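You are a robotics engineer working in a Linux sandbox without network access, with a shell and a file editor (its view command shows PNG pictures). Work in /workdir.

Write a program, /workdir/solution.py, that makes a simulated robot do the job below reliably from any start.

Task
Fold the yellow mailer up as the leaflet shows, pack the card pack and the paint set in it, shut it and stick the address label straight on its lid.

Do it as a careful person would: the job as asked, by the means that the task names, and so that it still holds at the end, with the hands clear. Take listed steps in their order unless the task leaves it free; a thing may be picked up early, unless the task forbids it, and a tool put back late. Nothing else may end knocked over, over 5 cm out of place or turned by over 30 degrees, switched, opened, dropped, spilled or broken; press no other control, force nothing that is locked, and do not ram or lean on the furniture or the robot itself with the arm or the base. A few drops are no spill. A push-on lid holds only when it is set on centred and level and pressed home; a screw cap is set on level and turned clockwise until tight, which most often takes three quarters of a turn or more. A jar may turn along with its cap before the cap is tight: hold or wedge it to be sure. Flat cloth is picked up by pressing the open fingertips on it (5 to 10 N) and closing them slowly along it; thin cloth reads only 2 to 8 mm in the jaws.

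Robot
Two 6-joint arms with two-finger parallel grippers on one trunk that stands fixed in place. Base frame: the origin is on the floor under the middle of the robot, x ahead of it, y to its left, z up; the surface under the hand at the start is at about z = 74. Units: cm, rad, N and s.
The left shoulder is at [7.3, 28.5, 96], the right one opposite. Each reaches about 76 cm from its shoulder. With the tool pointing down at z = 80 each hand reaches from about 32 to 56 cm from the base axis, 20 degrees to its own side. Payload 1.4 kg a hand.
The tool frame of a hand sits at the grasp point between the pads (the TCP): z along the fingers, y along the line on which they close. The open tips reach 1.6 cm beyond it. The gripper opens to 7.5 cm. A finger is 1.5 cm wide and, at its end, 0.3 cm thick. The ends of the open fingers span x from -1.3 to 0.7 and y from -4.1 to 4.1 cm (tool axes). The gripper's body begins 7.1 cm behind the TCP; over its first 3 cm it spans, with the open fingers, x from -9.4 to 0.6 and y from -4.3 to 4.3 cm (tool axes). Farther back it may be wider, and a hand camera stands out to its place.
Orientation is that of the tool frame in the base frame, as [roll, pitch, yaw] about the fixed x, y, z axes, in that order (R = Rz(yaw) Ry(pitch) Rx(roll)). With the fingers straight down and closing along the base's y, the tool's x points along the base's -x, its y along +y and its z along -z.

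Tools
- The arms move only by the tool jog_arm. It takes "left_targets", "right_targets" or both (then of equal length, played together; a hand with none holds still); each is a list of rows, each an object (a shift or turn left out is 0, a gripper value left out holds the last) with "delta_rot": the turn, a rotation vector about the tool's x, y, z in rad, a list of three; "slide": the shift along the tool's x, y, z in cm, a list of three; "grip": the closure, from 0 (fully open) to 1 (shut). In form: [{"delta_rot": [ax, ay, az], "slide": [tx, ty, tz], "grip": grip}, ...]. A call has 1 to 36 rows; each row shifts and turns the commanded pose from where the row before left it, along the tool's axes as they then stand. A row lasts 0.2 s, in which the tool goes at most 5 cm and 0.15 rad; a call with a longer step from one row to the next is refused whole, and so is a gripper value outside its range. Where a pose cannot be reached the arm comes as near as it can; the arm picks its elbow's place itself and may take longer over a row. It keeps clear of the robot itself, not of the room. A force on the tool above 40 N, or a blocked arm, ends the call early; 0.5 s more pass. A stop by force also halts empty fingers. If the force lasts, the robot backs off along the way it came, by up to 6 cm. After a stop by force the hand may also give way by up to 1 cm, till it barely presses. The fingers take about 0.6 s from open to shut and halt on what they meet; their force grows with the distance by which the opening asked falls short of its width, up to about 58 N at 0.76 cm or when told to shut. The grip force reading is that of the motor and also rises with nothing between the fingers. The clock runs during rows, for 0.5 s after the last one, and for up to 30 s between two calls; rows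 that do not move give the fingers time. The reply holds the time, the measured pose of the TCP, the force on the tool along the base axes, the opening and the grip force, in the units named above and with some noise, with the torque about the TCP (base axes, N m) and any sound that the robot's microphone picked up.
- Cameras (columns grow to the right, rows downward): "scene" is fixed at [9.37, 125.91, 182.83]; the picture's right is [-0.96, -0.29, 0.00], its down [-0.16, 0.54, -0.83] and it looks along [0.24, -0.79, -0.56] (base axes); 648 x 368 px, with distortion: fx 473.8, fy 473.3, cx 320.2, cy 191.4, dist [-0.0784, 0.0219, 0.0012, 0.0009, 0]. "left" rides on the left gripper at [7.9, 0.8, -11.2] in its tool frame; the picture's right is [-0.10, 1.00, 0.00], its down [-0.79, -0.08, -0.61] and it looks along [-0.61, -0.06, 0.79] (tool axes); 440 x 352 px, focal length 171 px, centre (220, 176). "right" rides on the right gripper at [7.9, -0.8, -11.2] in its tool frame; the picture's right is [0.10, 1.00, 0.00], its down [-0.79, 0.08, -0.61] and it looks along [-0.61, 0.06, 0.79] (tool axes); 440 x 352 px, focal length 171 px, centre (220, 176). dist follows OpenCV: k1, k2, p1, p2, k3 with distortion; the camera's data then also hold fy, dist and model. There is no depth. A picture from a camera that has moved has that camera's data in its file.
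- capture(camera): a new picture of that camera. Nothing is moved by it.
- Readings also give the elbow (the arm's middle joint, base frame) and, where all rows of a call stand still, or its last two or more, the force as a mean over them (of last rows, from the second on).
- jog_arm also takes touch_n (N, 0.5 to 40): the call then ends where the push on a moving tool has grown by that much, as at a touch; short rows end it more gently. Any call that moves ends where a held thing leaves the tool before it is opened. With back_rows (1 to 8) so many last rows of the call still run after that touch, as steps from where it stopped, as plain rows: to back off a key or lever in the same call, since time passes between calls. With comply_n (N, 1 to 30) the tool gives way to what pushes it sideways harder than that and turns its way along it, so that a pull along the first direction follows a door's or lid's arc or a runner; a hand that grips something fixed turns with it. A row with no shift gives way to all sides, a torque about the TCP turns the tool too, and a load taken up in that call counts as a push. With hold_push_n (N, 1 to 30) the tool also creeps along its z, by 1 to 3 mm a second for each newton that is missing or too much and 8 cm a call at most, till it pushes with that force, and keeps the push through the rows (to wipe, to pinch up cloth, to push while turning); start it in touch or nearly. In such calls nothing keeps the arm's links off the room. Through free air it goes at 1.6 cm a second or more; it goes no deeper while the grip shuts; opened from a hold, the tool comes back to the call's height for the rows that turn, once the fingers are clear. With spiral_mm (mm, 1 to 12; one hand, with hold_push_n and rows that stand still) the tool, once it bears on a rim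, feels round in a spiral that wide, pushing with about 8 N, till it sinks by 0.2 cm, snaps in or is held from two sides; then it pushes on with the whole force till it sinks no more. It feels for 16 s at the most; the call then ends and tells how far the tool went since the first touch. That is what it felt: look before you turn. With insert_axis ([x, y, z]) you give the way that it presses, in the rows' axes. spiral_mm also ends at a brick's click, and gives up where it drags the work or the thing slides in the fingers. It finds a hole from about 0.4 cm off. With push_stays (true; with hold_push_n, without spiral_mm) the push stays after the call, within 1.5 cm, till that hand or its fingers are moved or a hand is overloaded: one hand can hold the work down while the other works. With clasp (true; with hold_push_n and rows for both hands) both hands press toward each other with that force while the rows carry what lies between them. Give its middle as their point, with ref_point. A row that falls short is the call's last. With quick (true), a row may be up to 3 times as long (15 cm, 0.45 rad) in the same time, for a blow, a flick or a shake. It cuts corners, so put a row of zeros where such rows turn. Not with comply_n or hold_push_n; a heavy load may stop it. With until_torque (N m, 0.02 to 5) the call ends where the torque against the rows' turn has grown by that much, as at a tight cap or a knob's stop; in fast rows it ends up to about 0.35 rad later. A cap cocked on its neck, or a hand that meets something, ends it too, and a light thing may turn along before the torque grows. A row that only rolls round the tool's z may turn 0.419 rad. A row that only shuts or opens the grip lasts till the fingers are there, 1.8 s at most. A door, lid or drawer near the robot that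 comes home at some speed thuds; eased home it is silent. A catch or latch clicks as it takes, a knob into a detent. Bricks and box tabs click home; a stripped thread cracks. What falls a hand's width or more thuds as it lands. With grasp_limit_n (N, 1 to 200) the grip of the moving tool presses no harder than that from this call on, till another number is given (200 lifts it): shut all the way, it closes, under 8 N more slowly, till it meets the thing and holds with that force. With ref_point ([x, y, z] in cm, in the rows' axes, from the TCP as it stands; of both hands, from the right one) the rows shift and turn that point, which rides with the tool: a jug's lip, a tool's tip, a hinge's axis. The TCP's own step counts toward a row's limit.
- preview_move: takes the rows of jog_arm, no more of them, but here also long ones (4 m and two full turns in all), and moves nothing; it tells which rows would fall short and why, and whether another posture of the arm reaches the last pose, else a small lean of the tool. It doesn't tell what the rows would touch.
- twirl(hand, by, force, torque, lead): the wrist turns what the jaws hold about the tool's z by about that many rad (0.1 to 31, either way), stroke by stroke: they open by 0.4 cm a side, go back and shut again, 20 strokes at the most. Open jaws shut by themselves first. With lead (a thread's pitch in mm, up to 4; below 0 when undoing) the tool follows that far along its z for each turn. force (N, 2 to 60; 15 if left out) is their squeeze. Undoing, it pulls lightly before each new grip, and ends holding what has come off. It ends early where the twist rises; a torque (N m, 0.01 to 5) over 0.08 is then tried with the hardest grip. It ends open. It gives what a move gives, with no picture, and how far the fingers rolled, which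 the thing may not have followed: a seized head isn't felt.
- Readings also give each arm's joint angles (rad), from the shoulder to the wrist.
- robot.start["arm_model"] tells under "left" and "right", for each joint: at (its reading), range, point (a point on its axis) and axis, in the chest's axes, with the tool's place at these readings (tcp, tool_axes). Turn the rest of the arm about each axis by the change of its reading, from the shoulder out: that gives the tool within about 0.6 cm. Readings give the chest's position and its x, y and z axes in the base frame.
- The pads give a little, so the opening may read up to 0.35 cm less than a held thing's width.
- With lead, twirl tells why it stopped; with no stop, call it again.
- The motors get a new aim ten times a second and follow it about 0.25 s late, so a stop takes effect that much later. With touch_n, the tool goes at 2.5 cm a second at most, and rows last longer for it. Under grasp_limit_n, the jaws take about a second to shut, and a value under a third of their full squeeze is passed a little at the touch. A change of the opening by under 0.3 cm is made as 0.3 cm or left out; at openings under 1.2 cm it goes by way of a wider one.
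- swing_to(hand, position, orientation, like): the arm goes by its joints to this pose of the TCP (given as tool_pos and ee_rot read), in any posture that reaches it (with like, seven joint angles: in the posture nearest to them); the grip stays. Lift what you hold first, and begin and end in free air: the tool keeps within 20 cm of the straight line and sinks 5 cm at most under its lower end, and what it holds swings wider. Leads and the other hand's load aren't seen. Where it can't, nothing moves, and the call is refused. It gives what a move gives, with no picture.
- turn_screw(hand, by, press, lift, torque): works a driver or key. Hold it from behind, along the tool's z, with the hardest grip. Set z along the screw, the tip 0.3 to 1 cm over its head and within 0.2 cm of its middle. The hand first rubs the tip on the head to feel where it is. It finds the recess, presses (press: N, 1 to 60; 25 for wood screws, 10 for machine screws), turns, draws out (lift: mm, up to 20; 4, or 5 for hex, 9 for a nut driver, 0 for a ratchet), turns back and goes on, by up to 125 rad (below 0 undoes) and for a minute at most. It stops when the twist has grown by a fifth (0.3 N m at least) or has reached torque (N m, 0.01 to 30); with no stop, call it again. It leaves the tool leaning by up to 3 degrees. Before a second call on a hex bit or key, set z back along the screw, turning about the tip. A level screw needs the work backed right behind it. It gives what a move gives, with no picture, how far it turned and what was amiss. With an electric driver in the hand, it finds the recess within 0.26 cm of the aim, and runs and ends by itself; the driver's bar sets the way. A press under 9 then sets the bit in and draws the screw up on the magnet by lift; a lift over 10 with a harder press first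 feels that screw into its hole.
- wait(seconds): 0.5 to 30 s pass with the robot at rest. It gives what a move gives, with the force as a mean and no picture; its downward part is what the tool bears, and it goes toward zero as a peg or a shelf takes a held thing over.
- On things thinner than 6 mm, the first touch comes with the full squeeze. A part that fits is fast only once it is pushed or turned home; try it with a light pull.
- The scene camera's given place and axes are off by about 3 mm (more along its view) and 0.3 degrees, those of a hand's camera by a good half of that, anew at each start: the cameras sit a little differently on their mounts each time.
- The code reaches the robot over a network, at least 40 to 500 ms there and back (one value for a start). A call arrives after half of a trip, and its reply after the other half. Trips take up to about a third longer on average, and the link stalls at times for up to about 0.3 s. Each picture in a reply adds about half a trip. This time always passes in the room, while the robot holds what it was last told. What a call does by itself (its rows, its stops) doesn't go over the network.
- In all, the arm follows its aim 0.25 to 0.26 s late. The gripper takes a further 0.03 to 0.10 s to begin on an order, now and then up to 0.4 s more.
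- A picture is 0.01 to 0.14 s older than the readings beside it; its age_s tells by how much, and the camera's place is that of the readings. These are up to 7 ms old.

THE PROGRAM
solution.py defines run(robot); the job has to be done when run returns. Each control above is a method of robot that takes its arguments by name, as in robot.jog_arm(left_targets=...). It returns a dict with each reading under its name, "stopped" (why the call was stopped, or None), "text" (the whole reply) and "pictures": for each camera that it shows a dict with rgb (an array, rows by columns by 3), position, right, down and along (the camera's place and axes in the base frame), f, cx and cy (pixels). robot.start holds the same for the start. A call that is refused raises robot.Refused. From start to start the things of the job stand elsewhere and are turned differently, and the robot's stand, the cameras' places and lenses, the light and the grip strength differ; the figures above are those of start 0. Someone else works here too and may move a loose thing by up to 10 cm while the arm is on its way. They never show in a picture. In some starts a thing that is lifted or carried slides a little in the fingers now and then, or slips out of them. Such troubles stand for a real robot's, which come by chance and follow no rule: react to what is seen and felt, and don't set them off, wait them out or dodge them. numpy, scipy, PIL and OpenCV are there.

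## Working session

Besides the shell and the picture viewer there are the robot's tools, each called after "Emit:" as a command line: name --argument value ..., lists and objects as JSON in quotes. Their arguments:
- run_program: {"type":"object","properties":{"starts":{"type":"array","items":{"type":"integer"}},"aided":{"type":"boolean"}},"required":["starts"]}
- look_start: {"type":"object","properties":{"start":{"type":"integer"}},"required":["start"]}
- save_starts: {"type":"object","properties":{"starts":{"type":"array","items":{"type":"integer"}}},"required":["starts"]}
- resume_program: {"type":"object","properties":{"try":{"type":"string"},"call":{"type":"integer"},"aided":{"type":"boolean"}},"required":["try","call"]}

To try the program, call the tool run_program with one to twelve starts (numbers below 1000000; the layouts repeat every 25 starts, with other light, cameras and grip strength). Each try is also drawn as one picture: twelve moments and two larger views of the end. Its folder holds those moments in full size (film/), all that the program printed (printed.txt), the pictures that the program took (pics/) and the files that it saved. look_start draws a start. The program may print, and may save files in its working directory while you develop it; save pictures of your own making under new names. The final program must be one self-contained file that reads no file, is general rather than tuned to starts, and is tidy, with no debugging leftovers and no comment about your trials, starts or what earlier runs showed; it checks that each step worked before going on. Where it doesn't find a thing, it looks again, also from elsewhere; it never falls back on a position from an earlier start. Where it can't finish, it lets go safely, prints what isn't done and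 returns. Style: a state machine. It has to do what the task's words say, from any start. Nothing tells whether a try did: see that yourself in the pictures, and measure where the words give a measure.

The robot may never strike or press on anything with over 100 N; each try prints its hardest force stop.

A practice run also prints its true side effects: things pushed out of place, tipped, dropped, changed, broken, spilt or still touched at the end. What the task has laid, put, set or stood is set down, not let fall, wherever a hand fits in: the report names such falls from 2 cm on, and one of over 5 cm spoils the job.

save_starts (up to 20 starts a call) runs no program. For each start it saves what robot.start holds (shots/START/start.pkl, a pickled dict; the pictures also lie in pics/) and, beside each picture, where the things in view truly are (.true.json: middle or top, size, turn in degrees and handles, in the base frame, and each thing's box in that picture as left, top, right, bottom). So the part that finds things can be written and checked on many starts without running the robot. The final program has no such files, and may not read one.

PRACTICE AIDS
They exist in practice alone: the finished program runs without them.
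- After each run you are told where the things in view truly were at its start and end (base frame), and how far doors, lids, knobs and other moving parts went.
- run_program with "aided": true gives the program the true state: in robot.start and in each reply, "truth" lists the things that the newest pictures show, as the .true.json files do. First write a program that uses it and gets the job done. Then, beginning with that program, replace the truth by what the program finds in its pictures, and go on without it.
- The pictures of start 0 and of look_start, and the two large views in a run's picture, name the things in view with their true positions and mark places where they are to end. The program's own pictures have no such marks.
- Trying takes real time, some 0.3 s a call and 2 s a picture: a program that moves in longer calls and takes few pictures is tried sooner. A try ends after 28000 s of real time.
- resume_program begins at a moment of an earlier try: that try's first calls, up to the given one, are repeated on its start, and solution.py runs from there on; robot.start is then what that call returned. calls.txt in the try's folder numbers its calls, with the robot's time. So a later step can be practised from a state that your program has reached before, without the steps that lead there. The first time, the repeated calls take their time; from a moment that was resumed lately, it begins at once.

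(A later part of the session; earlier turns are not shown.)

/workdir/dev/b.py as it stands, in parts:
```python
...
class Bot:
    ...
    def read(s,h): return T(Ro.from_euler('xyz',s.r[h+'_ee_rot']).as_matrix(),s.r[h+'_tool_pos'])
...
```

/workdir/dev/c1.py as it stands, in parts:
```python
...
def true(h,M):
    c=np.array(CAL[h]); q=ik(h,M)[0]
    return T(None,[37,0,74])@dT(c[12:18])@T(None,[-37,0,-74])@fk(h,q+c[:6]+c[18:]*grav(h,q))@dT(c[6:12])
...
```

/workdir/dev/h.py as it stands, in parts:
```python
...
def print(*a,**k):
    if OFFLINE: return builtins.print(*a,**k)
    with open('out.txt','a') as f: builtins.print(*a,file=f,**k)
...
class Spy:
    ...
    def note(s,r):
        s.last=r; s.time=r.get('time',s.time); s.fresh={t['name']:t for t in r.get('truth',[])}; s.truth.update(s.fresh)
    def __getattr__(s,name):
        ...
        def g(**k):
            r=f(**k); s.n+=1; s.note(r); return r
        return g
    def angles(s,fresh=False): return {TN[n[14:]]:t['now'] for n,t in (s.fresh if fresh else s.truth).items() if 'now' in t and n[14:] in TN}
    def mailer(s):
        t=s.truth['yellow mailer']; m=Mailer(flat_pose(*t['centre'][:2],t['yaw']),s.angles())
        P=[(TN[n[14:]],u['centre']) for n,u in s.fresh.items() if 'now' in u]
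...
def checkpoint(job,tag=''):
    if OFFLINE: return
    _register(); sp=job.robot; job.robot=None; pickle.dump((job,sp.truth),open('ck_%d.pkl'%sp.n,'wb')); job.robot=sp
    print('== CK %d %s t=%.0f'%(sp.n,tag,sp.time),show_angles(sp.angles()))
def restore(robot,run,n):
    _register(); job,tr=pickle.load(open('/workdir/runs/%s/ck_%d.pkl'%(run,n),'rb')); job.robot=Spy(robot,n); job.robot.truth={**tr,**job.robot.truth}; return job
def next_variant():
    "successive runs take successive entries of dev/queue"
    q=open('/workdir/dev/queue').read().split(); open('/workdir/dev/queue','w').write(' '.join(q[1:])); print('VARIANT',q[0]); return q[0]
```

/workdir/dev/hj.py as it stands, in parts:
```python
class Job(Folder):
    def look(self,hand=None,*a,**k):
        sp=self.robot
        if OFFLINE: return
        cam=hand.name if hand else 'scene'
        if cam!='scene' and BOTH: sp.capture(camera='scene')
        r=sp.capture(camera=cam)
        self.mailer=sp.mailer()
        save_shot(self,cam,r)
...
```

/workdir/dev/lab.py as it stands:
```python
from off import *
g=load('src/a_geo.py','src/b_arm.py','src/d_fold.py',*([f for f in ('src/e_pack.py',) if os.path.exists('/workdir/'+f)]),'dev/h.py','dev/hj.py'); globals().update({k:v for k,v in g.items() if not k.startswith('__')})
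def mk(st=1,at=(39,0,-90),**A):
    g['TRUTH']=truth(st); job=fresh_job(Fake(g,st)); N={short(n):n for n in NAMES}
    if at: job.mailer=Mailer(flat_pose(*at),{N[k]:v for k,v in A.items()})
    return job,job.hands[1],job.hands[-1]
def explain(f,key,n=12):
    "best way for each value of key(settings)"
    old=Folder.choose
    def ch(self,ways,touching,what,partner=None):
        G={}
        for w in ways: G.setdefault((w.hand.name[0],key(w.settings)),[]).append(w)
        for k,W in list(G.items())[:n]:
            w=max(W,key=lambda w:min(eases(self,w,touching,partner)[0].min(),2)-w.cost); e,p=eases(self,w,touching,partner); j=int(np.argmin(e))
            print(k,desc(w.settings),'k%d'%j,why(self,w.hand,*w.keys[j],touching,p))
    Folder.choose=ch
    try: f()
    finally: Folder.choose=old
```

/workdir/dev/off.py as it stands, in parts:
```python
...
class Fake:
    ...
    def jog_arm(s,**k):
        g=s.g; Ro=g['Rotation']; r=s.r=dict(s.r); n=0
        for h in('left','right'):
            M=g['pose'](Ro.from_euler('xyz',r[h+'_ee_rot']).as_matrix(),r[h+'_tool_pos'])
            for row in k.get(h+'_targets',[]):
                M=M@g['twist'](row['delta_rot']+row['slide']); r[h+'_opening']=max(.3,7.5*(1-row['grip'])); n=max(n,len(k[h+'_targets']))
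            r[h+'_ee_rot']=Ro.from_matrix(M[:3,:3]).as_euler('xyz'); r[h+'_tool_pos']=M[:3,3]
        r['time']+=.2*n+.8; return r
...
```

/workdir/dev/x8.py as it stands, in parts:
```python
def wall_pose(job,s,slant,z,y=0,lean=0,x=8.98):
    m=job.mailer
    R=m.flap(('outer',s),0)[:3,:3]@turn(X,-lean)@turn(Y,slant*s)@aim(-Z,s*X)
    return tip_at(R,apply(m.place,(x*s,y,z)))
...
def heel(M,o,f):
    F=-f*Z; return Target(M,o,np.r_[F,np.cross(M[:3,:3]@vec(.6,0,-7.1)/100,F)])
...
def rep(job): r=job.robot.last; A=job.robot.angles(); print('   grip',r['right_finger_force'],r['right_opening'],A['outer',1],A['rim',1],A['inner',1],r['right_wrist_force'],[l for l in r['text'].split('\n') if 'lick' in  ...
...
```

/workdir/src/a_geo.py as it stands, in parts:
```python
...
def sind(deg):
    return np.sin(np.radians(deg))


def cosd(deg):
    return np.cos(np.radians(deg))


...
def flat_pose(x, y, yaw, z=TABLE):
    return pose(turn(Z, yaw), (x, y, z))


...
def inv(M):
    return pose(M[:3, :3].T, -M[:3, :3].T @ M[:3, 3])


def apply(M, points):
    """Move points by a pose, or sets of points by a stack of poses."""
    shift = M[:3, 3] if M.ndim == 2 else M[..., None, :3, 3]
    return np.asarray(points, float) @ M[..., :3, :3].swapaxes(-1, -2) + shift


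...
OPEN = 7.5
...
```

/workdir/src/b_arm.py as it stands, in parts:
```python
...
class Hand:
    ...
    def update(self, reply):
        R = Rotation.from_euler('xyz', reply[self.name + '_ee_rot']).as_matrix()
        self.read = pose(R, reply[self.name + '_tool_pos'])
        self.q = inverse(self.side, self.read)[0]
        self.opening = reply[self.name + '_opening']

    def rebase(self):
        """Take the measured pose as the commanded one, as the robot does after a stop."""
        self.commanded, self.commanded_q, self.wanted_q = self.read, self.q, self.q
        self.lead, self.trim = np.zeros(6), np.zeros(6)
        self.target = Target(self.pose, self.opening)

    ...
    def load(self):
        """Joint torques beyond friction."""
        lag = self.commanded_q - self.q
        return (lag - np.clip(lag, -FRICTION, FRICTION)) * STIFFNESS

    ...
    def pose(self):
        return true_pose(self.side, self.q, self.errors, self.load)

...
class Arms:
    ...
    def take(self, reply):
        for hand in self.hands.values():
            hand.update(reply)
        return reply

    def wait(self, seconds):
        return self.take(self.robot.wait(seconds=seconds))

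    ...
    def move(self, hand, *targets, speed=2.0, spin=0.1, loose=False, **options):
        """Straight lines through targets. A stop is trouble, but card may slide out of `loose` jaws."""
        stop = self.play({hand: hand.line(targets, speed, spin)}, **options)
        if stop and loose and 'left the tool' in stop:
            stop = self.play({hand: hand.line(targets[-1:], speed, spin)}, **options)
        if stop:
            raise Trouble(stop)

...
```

```bash
cd /workdir/dev; cat rect.py | head -40; cat > t7.py <<'EOF'
from lab import *
import pickle,glob
from PIL import Image
def camM(p): return pose(np.column_stack([p['right'],p['down'],p['along']]),p['position'])
out=[]
for f in sorted(glob.glob('/workdir/runs/03[46]_start*/shot_*.pkl')):
    d=pickle.load(open(f,'rb'))
    if d['cam']=='scene' or 'yellow mailer' not in d['fresh']: continue
    t=d['truth']['yellow mailer']; B=flat_pose(*t['centre'][:2],t['yaw']); C=camM(d['pic'])
    for s in(1,-1):
        for y in (3.15,-3.15):
            c=apply(inv(C)@B,(8.65*s,y,.3)); u=c[:2]/c[2]*d['pic']['f']+(220,176)
            if c[2]>0 and 20<u[0]<420 and 20<u[1]<200: out.append((c[2],f,s,y,u))
out.sort(key=lambda o:o[0])
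ims=[]
for o in out[:12]:
    print(o); im=Image.fromarray(pickle.load(open(o[1],'rb'))['pic']['rgb']); u=o[4].astype(int); ims.append(im.crop((u[0]-40,u[1]-40,u[0]+40,u[1]+40)).resize((360,360),Image.BICUBIC))
M=Image.new('RGB',(1440,1080))
for i,im in enumerate(ims): M.paste(im,(i%4*360,i//4*360))
M.save('/workdir/v/a.png')
EOF
python3 t7.py
```

```text
from u import *
from k import *
def camT(p): return T(np.column_stack([p['right'],p['down'],p['along']]),p['position'])
def proj(p,P,C=None):
    C=camT(p) if C is None else C
    Q=ap(inv(C),P); K,D=KD(p); x=Q[...,0]/Q[...,2];y=Q[...,1]/Q[...,2]; r=x*x+y*y
    k=1+D[0]*r+D[1]*r*r+D[4]*r**3
    xd=x*k+2*D[2]*x*y+D[3]*(r+2*x*x); yd=y*k+D[2]*(r+2*y*y)+2*D[3]*x*y
    return np.stack([K[0,0]*xd+K[0,2],K[1,1]*yd+K[1,2]],-1)
def rect(p,B,C=None,s=30,z=0.3,ext=(-24,24,-14,31)):
    gx,gy=np.meshgrid(np.arange(ext[0],ext[1],1/s),np.arange(ext[3],ext[2],-1/s))
    P=ap(B,np.stack([gx,gy,gx*0+z],-1)); uv=proj(p,P,C).astype(np.float32)
    return cv2.remap(p['rgb'],uv[...,0],uv[...,1],cv2.INTER_CUBIC)
def grid(im,s=30,ext=(-24,24,-14,31),step=2):
    im=im.copy()
    for x in range(ext[0],ext[1],step):
        for y in range(ext[2],ext[3],step):
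            cv2.circle(im,(int((x-ext[0])*s),int((ext[3]-y)*s)),1,(0,0,255),-1)
        cv2.putText(im,str(x),(int((x-ext[0])*s)-8,12),0,0.4,(255,255,255))
    for y in range(ext[2],ext[3],step): cv2.putText(im,str(y),(0,int((ext[3]-y)*s)+4),0,0.4,(255,255,255))
    return im
def boxT(t): return T(rot(Z,t['yaw']),[*t['centre'][:2],74])
if __name__=='__main__':
    # align several scene views on each other and take the median
    ims=[]
    for s in [2,3,7,12,13,14,18,20,23,9,6]:
        ims.append(rect(start(s)['pictures']['scene'],boxT(truth(s)['yellow mailer'])))
    def yel(i): i=i.astype(np.float32); return np.clip(((i[...,0]-i[...,2])/(i.sum(-1)+30)-0.1)*5,0,1)
    ref=yel(ims[6]); out=[]
    for im in ims:
        W=np.eye(2,3,dtype=np.float32)
        _,W=cv2.findTransformECC(cv2.GaussianBlur(ref,(0,0),6),cv2.GaussianBlur(yel(im),(0,0),6),W,cv2.MOTION_EUCLIDEAN)
        print(W[:,2]/30); a=cv2.warpAffine(im,W,im.shape[1::-1],flags=cv2.INTER_LINEAR+cv2.WARP_INVERSE_MAP).astype(float)
        out.append(a*200/np.median(a[900:950,700:740,0]))
    cv2.imwrite('/workdir/v/m.png',grid(np.clip(np.median(out,0),0,255).astype(np.uint8))[:,:,::-1])
(np.float64(10.263669999999998), '/workdir/runs/034_start1/shot_080.pkl', 1, 3.15, array([281.22,  55.18]))
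(np.float64(10.530167154025003), '/workdir/runs/034_start1/shot_145.pkl', -1, 3.15, array([134.1 ,  97.94]))
(np.float64(11.329794000000009), '/workdir/runs/034_start1/shot_070.pkl', 1, 3.15, array([266.98,  38.75]))
(np.float64(11.755712060909197), '/workdir/runs/036_start1/shot_165.pkl', -1, -3.15, array([265.89,  33.16]))
(np.float64(11.756985912136999), '/workdir/runs/034_start1/shot_137.pkl', -1, 3.15, array([146.1 ,  51.79]))
(np.float64(11.88944453788436), '/workdir/runs/036_start1/shot_024.pkl', -1, 3.15, array([371.66,  53.36]))
(np.float64(12.121672154789339), '/workdir/runs/036_start1/shot_015.pkl', -1, 3.15, array([373.84,  54.05]))
(np.float64(12.57634012078302), '/workdir/runs/036_start1/shot_169.pkl', 1, -3.15, array([116.46,  28.78]))
(np.float64(12.761403723104657), '/workdir/runs/036_start1/shot_004.pkl', -1, 3.15, array([356.81,  55.26]))
(np.float64(12.83653354010452), '/workdir/runs/036_start1/shot_024.pkl', -1, -3.15, array([277.51,  66.64]))
(np.float64(12.898409221905197), '/workdir/runs/034_start1/shot_159.pkl', -1, -3.15, array([238.7 ,  49.67]))
(np.float64(13.036756995740735), '/workdir/runs/036_start1/shot_015.pkl', -1, -3.15, array([281.29,  66.8 ]))
```

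View /workdir/v/a.png

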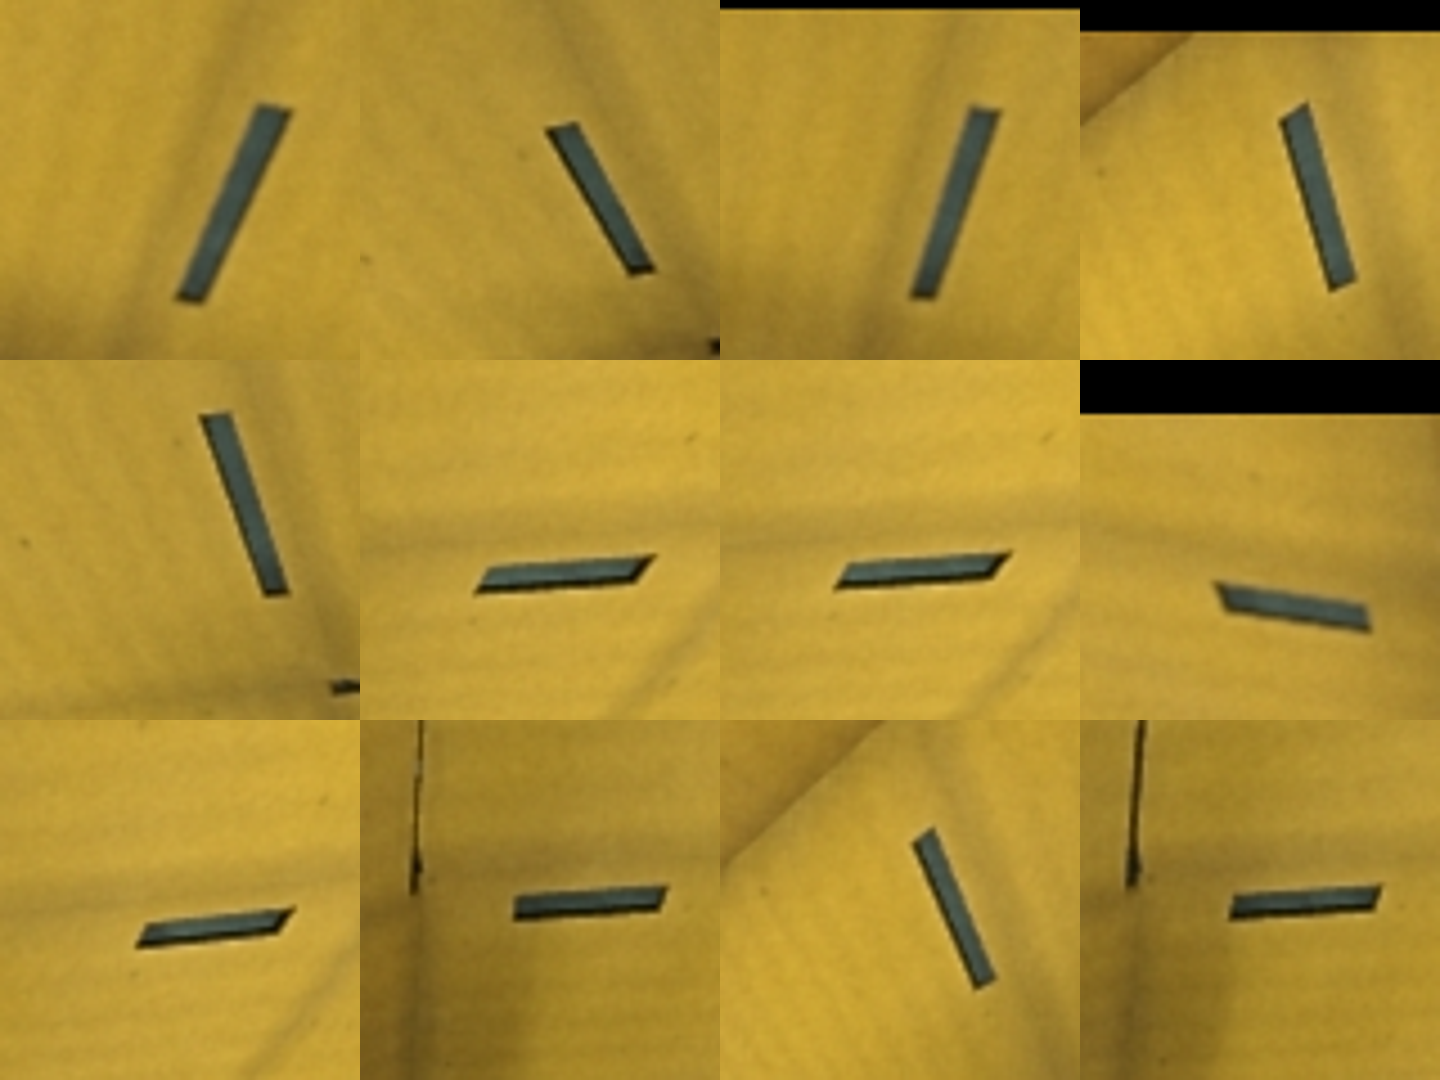

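```bash
cd /workdir; cat >> dev/x8.py <<'EOF'
def w6(job,L,R):
    at=lambda o,z=2.2: wall_pose(job,1,52,z,4.2,x=9.45-o/2)
    job.move(R,heel(at(2),2,2),heel(at(2.8),2.8,2),loose=True)
    for f in (8,14,20,25):
        job.move(R,*[heel(at(2.8),2.8,f)]*3,loose=True); job.wait(.7); rep(job)
    checkpoint(job,'pressed')
    for o in (2.3,1.8,1.35,.9,0):
        job.move(R,*[heel(at(max(o,.9)),o,22)]*3,loose=True); job.wait(.7); rep(job)
    job.look(R)
def main(robot):
    job=restore(robot,'048_start1',313); L,R=job.hands[1],job.hands[-1]
    globals()[next_variant()](job,L,R); checkpoint(job,'end')
EOF
dev/mk dev/x8.py; echo "w6" > dev/queue
```

```text
(no output)
```

Emit:
resume_program --try "048_start1" --call 313 --aided true

```text
start 1: the program ran to its end; ended at 481 s after 13 calls; force stops 0; side effects: parcel left back ear is still touched; parcel right side is still touched; parcel right inner is still touched; parcel right roll is still touched; picture: runs/052_start1/film.png
truly, at the start (base frame, cm): yellow mailer middle [36.7, 1.4, 74.1], turned -88.0 degrees; card pack middle [44.5, -31.8, 76.0], turned -172.0 degrees; yellow mailer inside top [37.1, 1.4, 74.3], turned -88.0 degrees; paint set middle [45.1, -41.8, 76.0], turned -179.0 degrees; address label middle [42.7, 30.3, 81.5], turned -73.0 degrees; yellow mailer left front ear middle [27.6, 12.8, 74.1], turned to -0.0 degrees (shut 90.0, open 0.0); yellow mailer left outer wall middle [36.4, 13.8, 74.1], turned to -0.0 degrees (shut 90.0, open 0.0); yellow mailer left wall top middle [36.3, 17.2, 74.1], turned to 0.0 degrees (shut 90.0, open 0.0); yellow mailer front wall middle [27.8, 1.2, 74.1], turned to 0.0 degrees (shut 90.0, open 0.0); yellow mailer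 left inner wall middle [36.2, 20.5, 74.1], turned to 0.0 degrees (shut 90.0, open 0.0); yellow mailer left back ear middle [45.2, 13.3, 74.1], turned to 0.0 degrees (shut 90.0, open 0.0); yellow mailer back wall middle [45.7, 1.7, 74.1], turned to -0.0 degrees (shut 90.0, open 0.0); yellow mailer right inner wall middle [37.2, -17.7, 74.1], turned to 0.0 degrees (shut 90.0, open 0.0); yellow mailer right wall top middle [37.1, -14.3, 74.1], turned to 0.0 degrees (shut 90.0, open 0.0); yellow mailer right front ear middle [28.2, -10.4, 74.1], turned to -0.0 degrees (shut 90.0, open 0.0); yellow mailer right outer wall middle [37.1, -11.0, 74.1], turned to -0.0 degrees (shut 90.0, open 0.0)
truly, at the end (base frame, cm): yellow mailer middle [40.9, -0.8, 74.3], turned -86.0 degrees; card pack middle [44.5, -31.8, 76.0], turned -172.0 degrees; yellow mailer inside top [41.3, -0.7, 74.4], turned -86.0 degrees; paint set middle [45.1, -41.8, 76.0], turned -179.0 degrees; address label middle [42.7, 30.3, 81.5], turned -73.0 degrees; yellow mailer left back ear middle [43.7, 9.8, 77.1], turned to 58.1 degrees (shut 90.0, open 0.0); yellow mailer right inner wall middle [41.4, -8.9, 77.7], turned to 104.3 degrees (shut 90.0, open 0.0); yellow mailer right outer wall middle [41.5, -10.1, 77.4], turned to 89.3 degrees (shut 90.0, open 0.0); yellow mailer left outer wall middle [40.0, 11.6, 74.2], turned to 0.6 degrees (shut 90.0, open 0.0); yellow mailer right wall top middle [41.4, -9.8, 80.5], turned to 65.3 degrees (shut 90.0, open 0.0); yellow mailer left wall top middle [39.8, 15.0, 74.2], turned to -0.5 degrees (shut 90.0, open 0.0); yellow mailer left inner wall middle [39.6, 16.4, 77.0], turned to 68.9 degrees (shut 90.0, open 0.0); yellow mailer right front ear middle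 [37.8, -10.0, 77.5], turned to 89.4 degrees (shut 90.0, open 0.0); yellow mailer left front ear middle [33.4, 10.3, 77.0], turned to -8.2 degrees (shut 90.0, open 0.0); yellow mailer back wall middle [46.7, -0.3, 77.4], turned to 90.8 degrees (shut 90.0, open 0.0); yellow mailer right lid wing middle [48.0, -10.7, 86.3], turned to 4.6 degrees (shut 90.0, open 0.0)
truly, parts that move: yellow mailer left front ear turns from 90 (shut) to 0 (open) degrees: -0 at the start, -8.2 to -0 on the way, -8.2 at the end; yellow mailer left outer wall turns from 90 (shut) to 0 (open) degrees: -0 at the start, -0 to 0.6 on the way, 0.6 at the end; yellow mailer left wall top turns from 90 (shut) to 0 (open) degrees: 0 at the start, -0.5 to 0 on the way, -0.5 at the end; yellow mailer front wall turns from 90 (shut) to 0 (open) degrees: 0 at the start, 0 to 0 on the way, 0 at the end; yellow mailer left inner wall turns from 90 (shut) to 0 (open) degrees: 0 at the start, 0 to 68.9 on the way, 68.9 at the end; yellow mailer left back ear turns from 90 (shut) to 0 (open) degrees: 0 at the start, 0 to 58.9 on the way, 58.1 at the end; yellow mailer back wall turns from 90 (shut) to 0 (open) degrees: -0 at the start, -0 to 91.4 on the way, 90.8 at the end; yellow mailer right inner wall turns from 90 (shut) to 0 (open) degrees: 0 at the start, 0 to 117.7 on the way, 104.3 at the end
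```

```bash
cd /workdir; cat runs/052_start1/out.txt
```

```text
VARIANT w6
#314 464s r [8.2 4.5 2.5] m[0.11 0.27 0.31] 0.8° F [1 -1 4] o2.83 Lbe=59 Ri=113 |box 0.1 0.3 -0.1 1° t0 
#315 466s r [8.1 4.4 2.4] m[0.04 0.18 0.24] 0.4° F [2 0 9] o2.83 lag4.4/0.14 |box 0.1 0.3 0.0 1° t0 
   grip 0.7 2.83 89.5 56.3 113.3 [0.6, -1.4, 8.7] []
#317 468s r [8.1 4.3 2.4] m[0.04 0.1 0.19] 0.8° F [1 3 13] o2.83 lag7.5/0.23 |box 0.1 0.3 0.0 1° t0 
   grip 0.2 2.81 89.7 56.3 111.6 [1.2, -0.9, 13.4] []
#319 471s r [8.2 4.1 2.1] m[0.16 -0.13 -0.1 ] 0.8° F [-0 2 17] o2.81 lag10.2/0.32 Ri=102 |box 0.1 0.3 0.0 1° t0 
   grip 0.1 2.81 88.7 56.3 98.3 [2.3, 1.0, 17.3] []
#321 473s r [8.1 4 1.8] m[0.07 -0.19 -0.36] 0.8° F [0 0 23] o2.81 lag12.6/0.40 Ri=85 |box 0.1 0.3 -0.1 1° t0 
   grip 0.1 2.81 88.6 56.3 84.8 [0.7, 0.5, 23.2] []
== CK 322 pressed t=475 Lfe=-8 fr=86 Li=69 Lbe=59 ba=91 Ri=85 Rr=56 Rfe=89 Ro=89 Rbe=90 Rw=5
#323 476s r [8.4 4 1.8] m[0.14 -0.16 -0.39] 0.8° F [-1 3 16] o2.31 lag11.1/0.35 |box 0.1 0.3 -0.1 1° t0 
   grip 0.0 2.31 88.9 56.3 82.9 [3.0, 1.8, 16.9] []
#325 479s r [8.5 4.8 2.6] m[-0.01 0.57 0.38] 1.9° F [-0 1 1] o1.83 Ri=107 |box 0.1 0.6 0.1 2° t1 stopped in row 3 (right hand): the held thing left the tool; the commanded pose is now the measured one
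#326 481s r [8.6 4.8 2.6] m[0.02 0.58 0.35] 1.6° F [1 0 1] o1.83 Ri=104 |box 0.2 0.6 0.1 2° t1 stopped in row 4 (right hand): the arm was blocked; the commanded pose is now the measured one stops so far: 1
TROUBLE stopped in row 4 (right hand): the arm was blocked; the commanded pose is now the measured one
```

```bash
cd /workdir; cat >> dev/x8.py <<'EOF'
def jaws(job,h,o,**k):
    r=job.take(job.robot.jog_arm(**{h.name+'_targets':[{'grip':float(1-o/OPEN)}]*2},**k)); h.target=h.target._replace(opening=o)
    if r['stopped']: print('STOP',r['stopped']); h.rebase()
def rep(job):
    sp=job.robot; r=sp.last; A=sp.angles(True); o,m,i=(A.get((n,1),np.nan) for n in('outer','rim','inner'))
    z=.15+6.12*sind(o)+.67*sind(o+m)+6.19*sind(o+m+i)-.15*abs(cosd(o+m+i)); x=9.32+6.12*cosd(o)+.67*cosd(o+m)+6.19*cosd(o+m+i)
    print('   grip',r['right_finger_force'],r['right_opening'],o,m,i,'tab %.2f %.2f'%(x,z),r['right_wrist_force'],[l for l in r['text'].split('\n') if 'lick' in l or 'sound' in l])
def w7(job,L,R):
    job.look(R); rep(job)
    for o in (2.45,2.1,1.75,1.4,1.0,.6,0):
        jaws(job,R,o); job.wait(.7); rep(job)
    job.look(R)
def main(robot):
    job=restore(robot,'052_start1',322); L,R=job.hands[1],job.hands[-1]
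    globals()[next_variant()](job,L,R); checkpoint(job,'end')
EOF
dev/mk dev/x8.py; echo "w7" > dev/queue; cd dev; cat > t7.py <<'EOF'
from lab import *
import json,glob,collections
D=collections.defaultdict(list)
for s in range(25):
    T={}
    for f in glob.glob('/workdir/shots/%d/pics/*.true.json'%s):
        d=json.load(open(f)); d=d if isinstance(d,list) else d['things']
        T.update({t['name']:t for t in d})
    t=T['yellow mailer']; B=inv(flat_pose(*t['centre'][:2],t['yaw']))
    for n,u in T.items():
        if 'pivot' in u:
            p=apply(B,u['pivot']); 
            k=n[14:].replace('left ','').replace('right ','')
            D[k].append([np.linalg.norm(np.subtract(u['centre'],u['pivot'])),np.linalg.norm(np.subtract(u['handles'][0],u['pivot'])) if 'handles' in u else np.nan])
for k,v in D.items(): print(k,len(v),np.nanmean(v,0).round(3).tolist())
EOF
python3 t7.py 2>/dev/null
```

```text
lid wing 13 [2.273, 4.636]
front ear 45 [2.628, 4.733]
back ear 24 [2.626, 4.739]
wall top 42 [0.355, nan]
inner wall 35 [3.0, 5.239]
lid 2 [5.764, nan]
outer wall 44 [3.07, nan]
front wall 22 [3.003, nan]
tuck flap 2 [2.707, 4.621]
back wall 13 [3.071, nan]
```

Emit:
resume_program --try "052_start1" --call 322 --aided true

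```text
start 1: the program crashed; ended at 475 s after 2 calls; force stops 0; side effects: parcel left back ear is still touched; parcel right inner is still touched; parcel right roll is still touched; picture: runs/053_start1/film.png
truly, at the start (base frame, cm): yellow mailer middle [36.7, 1.4, 74.1], turned -88.0 degrees; card pack middle [44.5, -31.8, 76.0], turned -172.0 degrees; yellow mailer inside top [37.1, 1.4, 74.3], turned -88.0 degrees; paint set middle [45.1, -41.8, 76.0], turned -179.0 degrees; address label middle [42.7, 30.3, 81.5], turned -73.0 degrees; yellow mailer left front ear middle [27.6, 12.8, 74.1], turned to -0.0 degrees (shut 90.0, open 0.0); yellow mailer left outer wall middle [36.4, 13.8, 74.1], turned to -0.0 degrees (shut 90.0, open 0.0); yellow mailer left wall top middle [36.3, 17.2, 74.1], turned to 0.0 degrees (shut 90.0, open 0.0); yellow mailer front wall middle [27.8, 1.2, 74.1], turned to 0.0 degrees (shut 90.0, open 0.0); yellow mailer left inner wall middle [36.2, 20.5, 74.1], turned to 0.0 degrees (shut 90.0, open 0.0); yellow mailer left back ear middle [45.2, 13.3, 74.1], turned to 0.0 degrees (shut 90.0, open 0.0); yellow mailer back wall middle [45.7, 1.7, 74.1], turned to -0.0 degrees (shut 90.0, open 0.0); yellow mailer right inner wall middle [37.2, -17.7, 74.1], turned to 0.0 degrees (shut 90.0, open 0.0); yellow mailer right wall top middle [37.1, -14.3, 74.1], turned to 0.0 degrees (shut 90.0, open 0.0); yellow mailer right front ear middle [28.2, -10.4, 74.1], turned to -0.0 degrees (shut 90.0, open 0.0); yellow mailer right outer wall middle [37.1, -11.0, 74.1], turned to -0.0 degrees (shut 90.0, open 0.0)
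truly, at the end (base frame, cm): yellow mailer middle [40.6, -0.7, 74.1], turned -87.0 degrees; card pack middle [44.5, -31.8, 76.0], turned -172.0 degrees; yellow mailer inside top [41.0, -0.7, 74.3], turned -87.0 degrees; paint set middle [45.1, -41.8, 76.0], turned -179.0 degrees; address label middle [42.7, 30.3, 81.5], turned -73.0 degrees; yellow mailer left back ear middle [43.6, 9.8, 77.0], turned to 58.7 degrees (shut 90.0, open 0.0); yellow mailer right inner wall middle [41.0, -8.5, 77.6], turned to 84.8 degrees (shut 90.0, open 0.0); yellow mailer right outer wall middle [41.1, -10.1, 77.2], turned to 88.6 degrees (shut 90.0, open 0.0); yellow mailer left outer wall middle [39.9, 11.7, 74.2], turned to 0.2 degrees (shut 90.0, open 0.0); yellow mailer right wall top middle [41.1, -9.8, 80.3], turned to 76.4 degrees (shut 90.0, open 0.0); yellow mailer left wall top middle [39.7, 15.1, 74.2], turned to -0.5 degrees (shut 90.0, open 0.0); yellow mailer left inner wall middle [39.6, 16.5, 77.0], turned to 68.9 degrees (shut 90.0, open 0.0); yellow mailer right front ear middle [37.4, -9.9, 77.4], turned to 89.2 degrees (shut 90.0, open 0.0); yellow mailer left front ear middle [33.3, 10.5, 77.0], turned to -8.2 degrees (shut 90.0, open 0.0); yellow mailer back wall middle [46.4, -0.4, 77.2], turned to 91.4 degrees (shut 90.0, open 0.0); yellow mailer left lid wing middle [46.6, 10.1, 86.0], turned to 0.2 degrees (shut 90.0, open 0.0)
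truly, parts that move: yellow mailer left front ear turns from 90 (shut) to 0 (open) degrees: -0 at the start, -8.2 to -0 on the way, -8.2 at the end; yellow mailer left outer wall turns from 90 (shut) to 0 (open) degrees: -0 at the start, -0 to 0.2 on the way, 0.2 at the end; yellow mailer left wall top turns from 90 (shut) to 0 (open) degrees: 0 at the start, -0.5 to 0 on the way, -0.5 at the end; yellow mailer front wall turns from 90 (shut) to 0 (open) degrees: 0 at the start, 0 to 0 on the way, 0 at the end; yellow mailer left inner wall turns from 90 (shut) to 0 (open) degrees: 0 at the start, 0 to 68.9 on the way, 68.9 at the end; yellow mailer left back ear turns from 90 (shut) to 0 (open) degrees: 0 at the start, 0 to 58.9 on the way, 58.7 at the end; yellow mailer back wall turns from 90 (shut) to 0 (open) degrees: -0 at the start, -0 to 91.4 on the way, 91.4 at the end; yellow mailer right inner wall turns from 90 (shut) to 0 (open) degrees: 0 at the start, 0 to 117.7 on the way, 84.8 at the end
Traceback (most recent call last):
  File "solution.py", line 1008, in run
    try: main(robot)
         ~~~~^^^^^^^
  File "solution.py", line 1179, in main
    globals()[next_variant()](job,L,R); checkpoint(job,'end')
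    ~~~~~~~~~~~~~~~~~~~~~~~~~^^^^^^^^^
  File "solution.py", line 1173, in w7
    job.look(R); rep(job)
                 ~~~^^^^^
  File "solution.py", line 1171, in rep
    print('   grip',r['right_finger_force'],r['right_opening'],o,m,i,'tab %.2f %.2f'%(x,z),r['right_wrist_force'],[l for l in r['text'].split('\n') if 'lick' in l or 'sound' in l])
                    ~^^^^^^^^^^^^^^^^^^^^^^
KeyError: 'right_finger_force'
```

```bash
cd /workdir; cat runs/053_start1/out.txt
```

```text
VARIANT w7
```

```bash
cd /workdir; sed -i 's/    job.look(R); rep(job)/    job.look(R); job.wait(.5); rep(job)/' dev/x8.py; dev/mk dev/x8.py; echo "w7" > dev/queue
```

```text
(no output)
```

Emit:
resume_program --try "052_start1" --call 322 --aided true

```text
start 1: the program ran to its end; ended at 495 s after 19 calls; force stops 0; side effects: parcel left back ear is still touched; parcel right side is still touched; parcel right inner is still touched; parcel right roll is still touched; picture: runs/054_start1/film.png
truly, at the start (base frame, cm): yellow mailer middle [36.7, 1.4, 74.1], turned -88.0 degrees; card pack middle [44.5, -31.8, 76.0], turned -172.0 degrees; yellow mailer inside top [37.1, 1.4, 74.3], turned -88.0 degrees; paint set middle [45.1, -41.8, 76.0], turned -179.0 degrees; address label middle [42.7, 30.3, 81.5], turned -73.0 degrees; yellow mailer left front ear middle [27.6, 12.8, 74.1], turned to -0.0 degrees (shut 90.0, open 0.0); yellow mailer left outer wall middle [36.4, 13.8, 74.1], turned to -0.0 degrees (shut 90.0, open 0.0); yellow mailer left wall top middle [36.3, 17.2, 74.1], turned to 0.0 degrees (shut 90.0, open 0.0); yellow mailer front wall middle [27.8, 1.2, 74.1], turned to 0.0 degrees (shut 90.0, open 0.0); yellow mailer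 left inner wall middle [36.2, 20.5, 74.1], turned to 0.0 degrees (shut 90.0, open 0.0); yellow mailer left back ear middle [45.2, 13.3, 74.1], turned to 0.0 degrees (shut 90.0, open 0.0); yellow mailer back wall middle [45.7, 1.7, 74.1], turned to -0.0 degrees (shut 90.0, open 0.0); yellow mailer right inner wall middle [37.2, -17.7, 74.1], turned to 0.0 degrees (shut 90.0, open 0.0); yellow mailer right wall top middle [37.1, -14.3, 74.1], turned to 0.0 degrees (shut 90.0, open 0.0); yellow mailer right front ear middle [28.2, -10.4, 74.1], turned to -0.0 degrees (shut 90.0, open 0.0); yellow mailer right outer wall middle [37.1, -11.0, 74.1], turned to -0.0 degrees (shut 90.0, open 0.0)
truly, at the end (base frame, cm): yellow mailer middle [40.8, -0.4, 74.2], turned -87.0 degrees; card pack middle [44.5, -31.8, 76.0], turned -172.0 degrees; yellow mailer inside top [41.2, -0.4, 74.4], turned -87.0 degrees; paint set middle [45.1, -41.8, 76.0], turned -179.0 degrees; address label middle [42.7, 30.3, 81.5], turned -73.0 degrees; yellow mailer left back ear middle [43.9, 10.0, 77.2], turned to 60.3 degrees (shut 90.0, open 0.0); yellow mailer right outer wall middle [41.2, -9.7, 77.3], turned to 90.3 degrees (shut 90.0, open 0.0); yellow mailer right inner wall middle [41.2, -9.1, 77.5], turned to 100.9 degrees (shut 90.0, open 0.0); yellow mailer left outer wall middle [40.2, 12.0, 74.3], turned to 0.2 degrees (shut 90.0, open 0.0); yellow mailer left wall top middle [40.1, 15.4, 74.3], turned to -0.5 degrees (shut 90.0, open 0.0); yellow mailer right front ear middle [37.8, -9.6, 77.2], turned to 89.8 degrees (shut 90.0, open 0.0); yellow mailer left inner wall middle [40.0, 16.8, 77.1], turned to 68.9 degrees (shut 90.0, open 0.0); yellow mailer left front ear middle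 [33.8, 10.9, 77.0], turned to -8.2 degrees (shut 90.0, open 0.0); yellow mailer back wall middle [46.6, -0.1, 77.4], turned to 90.9 degrees (shut 90.0, open 0.0); yellow mailer left lid wing middle [46.9, 10.3, 86.2], turned to 0.2 degrees (shut 90.0, open 0.0); yellow mailer right lid wing middle [47.7, -10.5, 86.2], turned to 4.6 degrees (shut 90.0, open 0.0)
truly, parts that move: yellow mailer left front ear turns from 90 (shut) to 0 (open) degrees: -0 at the start, -8.2 to -0 on the way, -8.2 at the end; yellow mailer left outer wall turns from 90 (shut) to 0 (open) degrees: -0 at the start, -0 to 0.2 on the way, 0.2 at the end; yellow mailer left wall top turns from 90 (shut) to 0 (open) degrees: 0 at the start, -0.5 to 0 on the way, -0.5 at the end; yellow mailer front wall turns from 90 (shut) to 0 (open) degrees: 0 at the start, 0 to 0 on the way, 0 at the end; yellow mailer left inner wall turns from 90 (shut) to 0 (open) degrees: 0 at the start, 0 to 68.9 on the way, 68.9 at the end; yellow mailer left back ear turns from 90 (shut) to 0 (open) degrees: 0 at the start, 0 to 60.3 on the way, 60.3 at the end; yellow mailer back wall turns from 90 (shut) to 0 (open) degrees: -0 at the start, -0 to 91.4 on the way, 90.9 at the end; yellow mailer right inner wall turns from 90 (shut) to 0 (open) degrees: 0 at the start, 0 to 101.6 on the way, 100.9 at the end
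```

```bash
cd /workdir; cat runs/054_start1/out.txt
```

```text
VARIANT w7
   grip 0.1 2.81 88.6 76.4 84.8 tab 6.68 0.58 [1.1, 0.3, 23.4] []
   grip 0.1 2.41 88.9 86.0 79.6 tab 7.12 0.32 [1.2, 0.1, 23.8] []
   grip 9.9 2.18 90.3 81.7 84.0 tab 7.13 0.32 [0.7, -0.4, 23.4] []
   grip 19.6 1.95 90.5 77.6 90.1 tab 7.35 0.32 [1.0, -1.8, 25.4] []
   grip 12.4 1.53 90.5 71.0 101.6 tab 7.89 0.32 [1.1, -3.2, 26.6] []
STOP stopped in row 2 (right hand): the held thing left the tool; the commanded pose is now the measured one
   grip 4.4 0.97 89.8 80.0 100.3 tab 8.69 0.20 [0.3, -0.2, 1.8] []
   grip 29.6 0.9 90.3 79.5 100.8 tab 8.69 0.20 [-0.8, -1.8, 2.3] []
   grip 30.6 0.9 90.3 79.5 100.9 tab 8.70 0.20 [0.1, -0.5, 2.4] []
== CK 341 end t=494 Lfe=-8 fr=86 Li=69 Lbe=60 ba=91 Ri=101 Rr=80 Rfe=90 Ro=90 Rbe=90 Rw=5
```

```bash
cd /workdir; python3 - <<'EOF'
s=open('/workdir/dev/h.py').read()
s=s.replace("r=f(**k); s.n+=1; s.note(r); return r","r=f(**k); s.n+=1; s.note(r)\n            for l in r['text'].split('\\n'):\n                if any(w in l for w in ('lick','sound','thud','heard')): print('  SOUND #%d'%s.n,l[:150],[k for k in r if 'sound' in k or 'hear' in k])\n            return r")
open('/workdir/dev/h.py','w').write(s)
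EOF
cat >> dev/x8.py <<'EOF'
def w8(job,L,R):
    job.look(R); job.wait(.5); rep(job)
    for o in (2.45,2.1,1.75,1.4,1.0):
        jaws(job,R,o); job.wait(.7); rep(job)
    for o in (1.5,2.5,4):
        jaws(job,R,o); job.wait(1.5); rep(job)
    job.look(R)
EOF
dev/mk dev/x8.py; echo "w8" > dev/queue
```

```text
(no output)
```

Emit:
resume_program --try "052_start1" --call 322 --aided true

```text
start 1: the program ran to its end; ended at 500 s after 21 calls; force stops 0; side effects: parcel left back ear is still touched; parcel right roll is still touched; picture: runs/055_start1/film.png
truly, at the start (base frame, cm): yellow mailer middle [36.7, 1.4, 74.1], turned -88.0 degrees; card pack middle [44.5, -31.8, 76.0], turned -172.0 degrees; yellow mailer inside top [37.1, 1.4, 74.3], turned -88.0 degrees; paint set middle [45.1, -41.8, 76.0], turned -179.0 degrees; address label middle [42.7, 30.3, 81.5], turned -73.0 degrees; yellow mailer left front ear middle [27.6, 12.8, 74.1], turned to -0.0 degrees (shut 90.0, open 0.0); yellow mailer left outer wall middle [36.4, 13.8, 74.1], turned to -0.0 degrees (shut 90.0, open 0.0); yellow mailer left wall top middle [36.3, 17.2, 74.1], turned to 0.0 degrees (shut 90.0, open 0.0); yellow mailer front wall middle [27.8, 1.2, 74.1], turned to 0.0 degrees (shut 90.0, open 0.0); yellow mailer left inner wall middle [36.2, 20.5, 74.1], turned to 0.0 degrees (shut 90.0, open 0.0); yellow mailer left back ear middle [45.2, 13.3, 74.1], turned to 0.0 degrees (shut 90.0, open 0.0); yellow mailer back wall middle [45.7, 1.7, 74.1], turned to -0.0 degrees (shut 90.0, open 0.0); yellow mailer right inner wall middle [37.2, -17.7, 74.1], turned to 0.0 degrees (shut 90.0, open 0.0); yellow mailer right wall top middle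 [37.1, -14.3, 74.1], turned to 0.0 degrees (shut 90.0, open 0.0); yellow mailer right front ear middle [28.2, -10.4, 74.1], turned to -0.0 degrees (shut 90.0, open 0.0); yellow mailer right outer wall middle [37.1, -11.0, 74.1], turned to -0.0 degrees (shut 90.0, open 0.0)
truly, at the end (base frame, cm): yellow mailer middle [40.8, -0.5, 74.2], turned -87.0 degrees; card pack middle [44.5, -31.8, 76.0], turned -172.0 degrees; yellow mailer inside top [41.2, -0.5, 74.4], turned -87.0 degrees; paint set middle [45.1, -41.8, 76.0], turned -179.0 degrees; address label middle [42.7, 30.3, 81.5], turned -73.0 degrees; yellow mailer left back ear middle [43.8, 10.0, 77.2], turned to 59.9 degrees (shut 90.0, open 0.0); yellow mailer right inner wall middle [41.2, -9.1, 77.5], turned to 100.3 degrees (shut 90.0, open 0.0); yellow mailer right outer wall middle [41.2, -9.8, 77.3], turned to 89.7 degrees (shut 90.0, open 0.0); yellow mailer left outer wall middle [40.2, 11.9, 74.2], turned to 0.2 degrees (shut 90.0, open 0.0); yellow mailer right wall top middle [41.1, -9.5, 80.4], turned to 78.9 degrees (shut 90.0, open 0.0); yellow mailer right front ear middle [37.8, -9.6, 77.2], turned to 89.5 degrees (shut 90.0, open 0.0); yellow mailer left wall top middle [40.0, 15.3, 74.2], turned to -0.5 degrees (shut 90.0, open 0.0); yellow mailer left inner wall middle [39.9, 16.7, 77.0], turned to 68.8 degrees (shut 90.0, open 0.0); yellow mailer left front ear middle [33.8, 10.8, 77.0], turned to -8.2 degrees (shut 90.0, open 0.0); yellow mailer back wall middle [46.6, -0.2, 77.4], turned to 90.9 degrees (shut 90.0, open 0.0); yellow mailer left lid wing middle [46.8, 10.3, 86.2], turned to 0.2 degrees (shut 90.0, open 0.0)
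truly, parts that move: yellow mailer left front ear turns from 90 (shut) to 0 (open) degrees: -0 at the start, -8.2 to -0 on the way, -8.2 at the end; yellow mailer left outer wall turns from 90 (shut) to 0 (open) degrees: -0 at the start, -0 to 0.2 on the way, 0.2 at the end; yellow mailer left wall top turns from 90 (shut) to 0 (open) degrees: 0 at the start, -0.5 to 0 on the way, -0.5 at the end; yellow mailer front wall turns from 90 (shut) to 0 (open) degrees: 0 at the start, 0 to 0 on the way, 0 at the end; yellow mailer left inner wall turns from 90 (shut) to 0 (open) degrees: 0 at the start, 0 to 68.9 on the way, 68.8 at the end; yellow mailer left back ear turns from 90 (shut) to 0 (open) degrees: 0 at the start, 0 to 60.2 on the way, 59.9 at the end; yellow mailer back wall turns from 90 (shut) to 0 (open) degrees: -0 at the start, -0 to 91.4 on the way, 90.9 at the end; yellow mailer right inner wall turns from 90 (shut) to 0 (open) degrees: 0 at the start, 0 to 101.6 on the way, 100.3 at the end
```

```bash
cd /workdir; cat runs/055_start1/out.txt
```

```text
VARIANT w8
   grip 0.1 2.81 88.6 76.4 84.8 tab 6.68 0.58 [1.1, 0.3, 23.5] []
   grip 0.1 2.41 88.9 86.0 79.6 tab 7.12 0.32 [1.2, 0.1, 23.8] []
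   grip 9.9 2.18 90.3 81.7 84.0 tab 7.13 0.32 [0.7, -0.4, 23.4] []
   grip 19.6 1.95 90.5 77.6 90.1 tab 7.35 0.32 [1.0, -1.8, 25.4] []
   grip 12.4 1.53 90.5 71.0 101.6 tab 7.89 0.32 [1.1, -3.2, 26.6] []
  SOUND #334 heard: click, click ['heard']
STOP stopped in row 2 (right hand): the held thing left the tool; the commanded pose is now the measured one
   grip 4.4 0.97 89.8 80.0 100.3 tab 8.69 0.20 [0.3, -0.2, 1.8] []
   grip 0.5 1.47 89.7 78.9 100.3 tab 8.58 0.21 [-0.7, -1.3, 1.5] []
   grip 0.4 2.46 89.7 78.9 100.3 tab 8.58 0.21 [0.6, -0.2, 2.3] []
   grip 0.2 3.98 89.7 78.9 100.3 tab 8.58 0.21 [-0.4, -0.5, 1.9] []
== CK 343 end t=499 Lfe=-8 fr=86 Li=69 Lbe=60 ba=91 Ri=100 Rr=79 Rfe=90 Ro=90 Rbe=90 Rw=5
```

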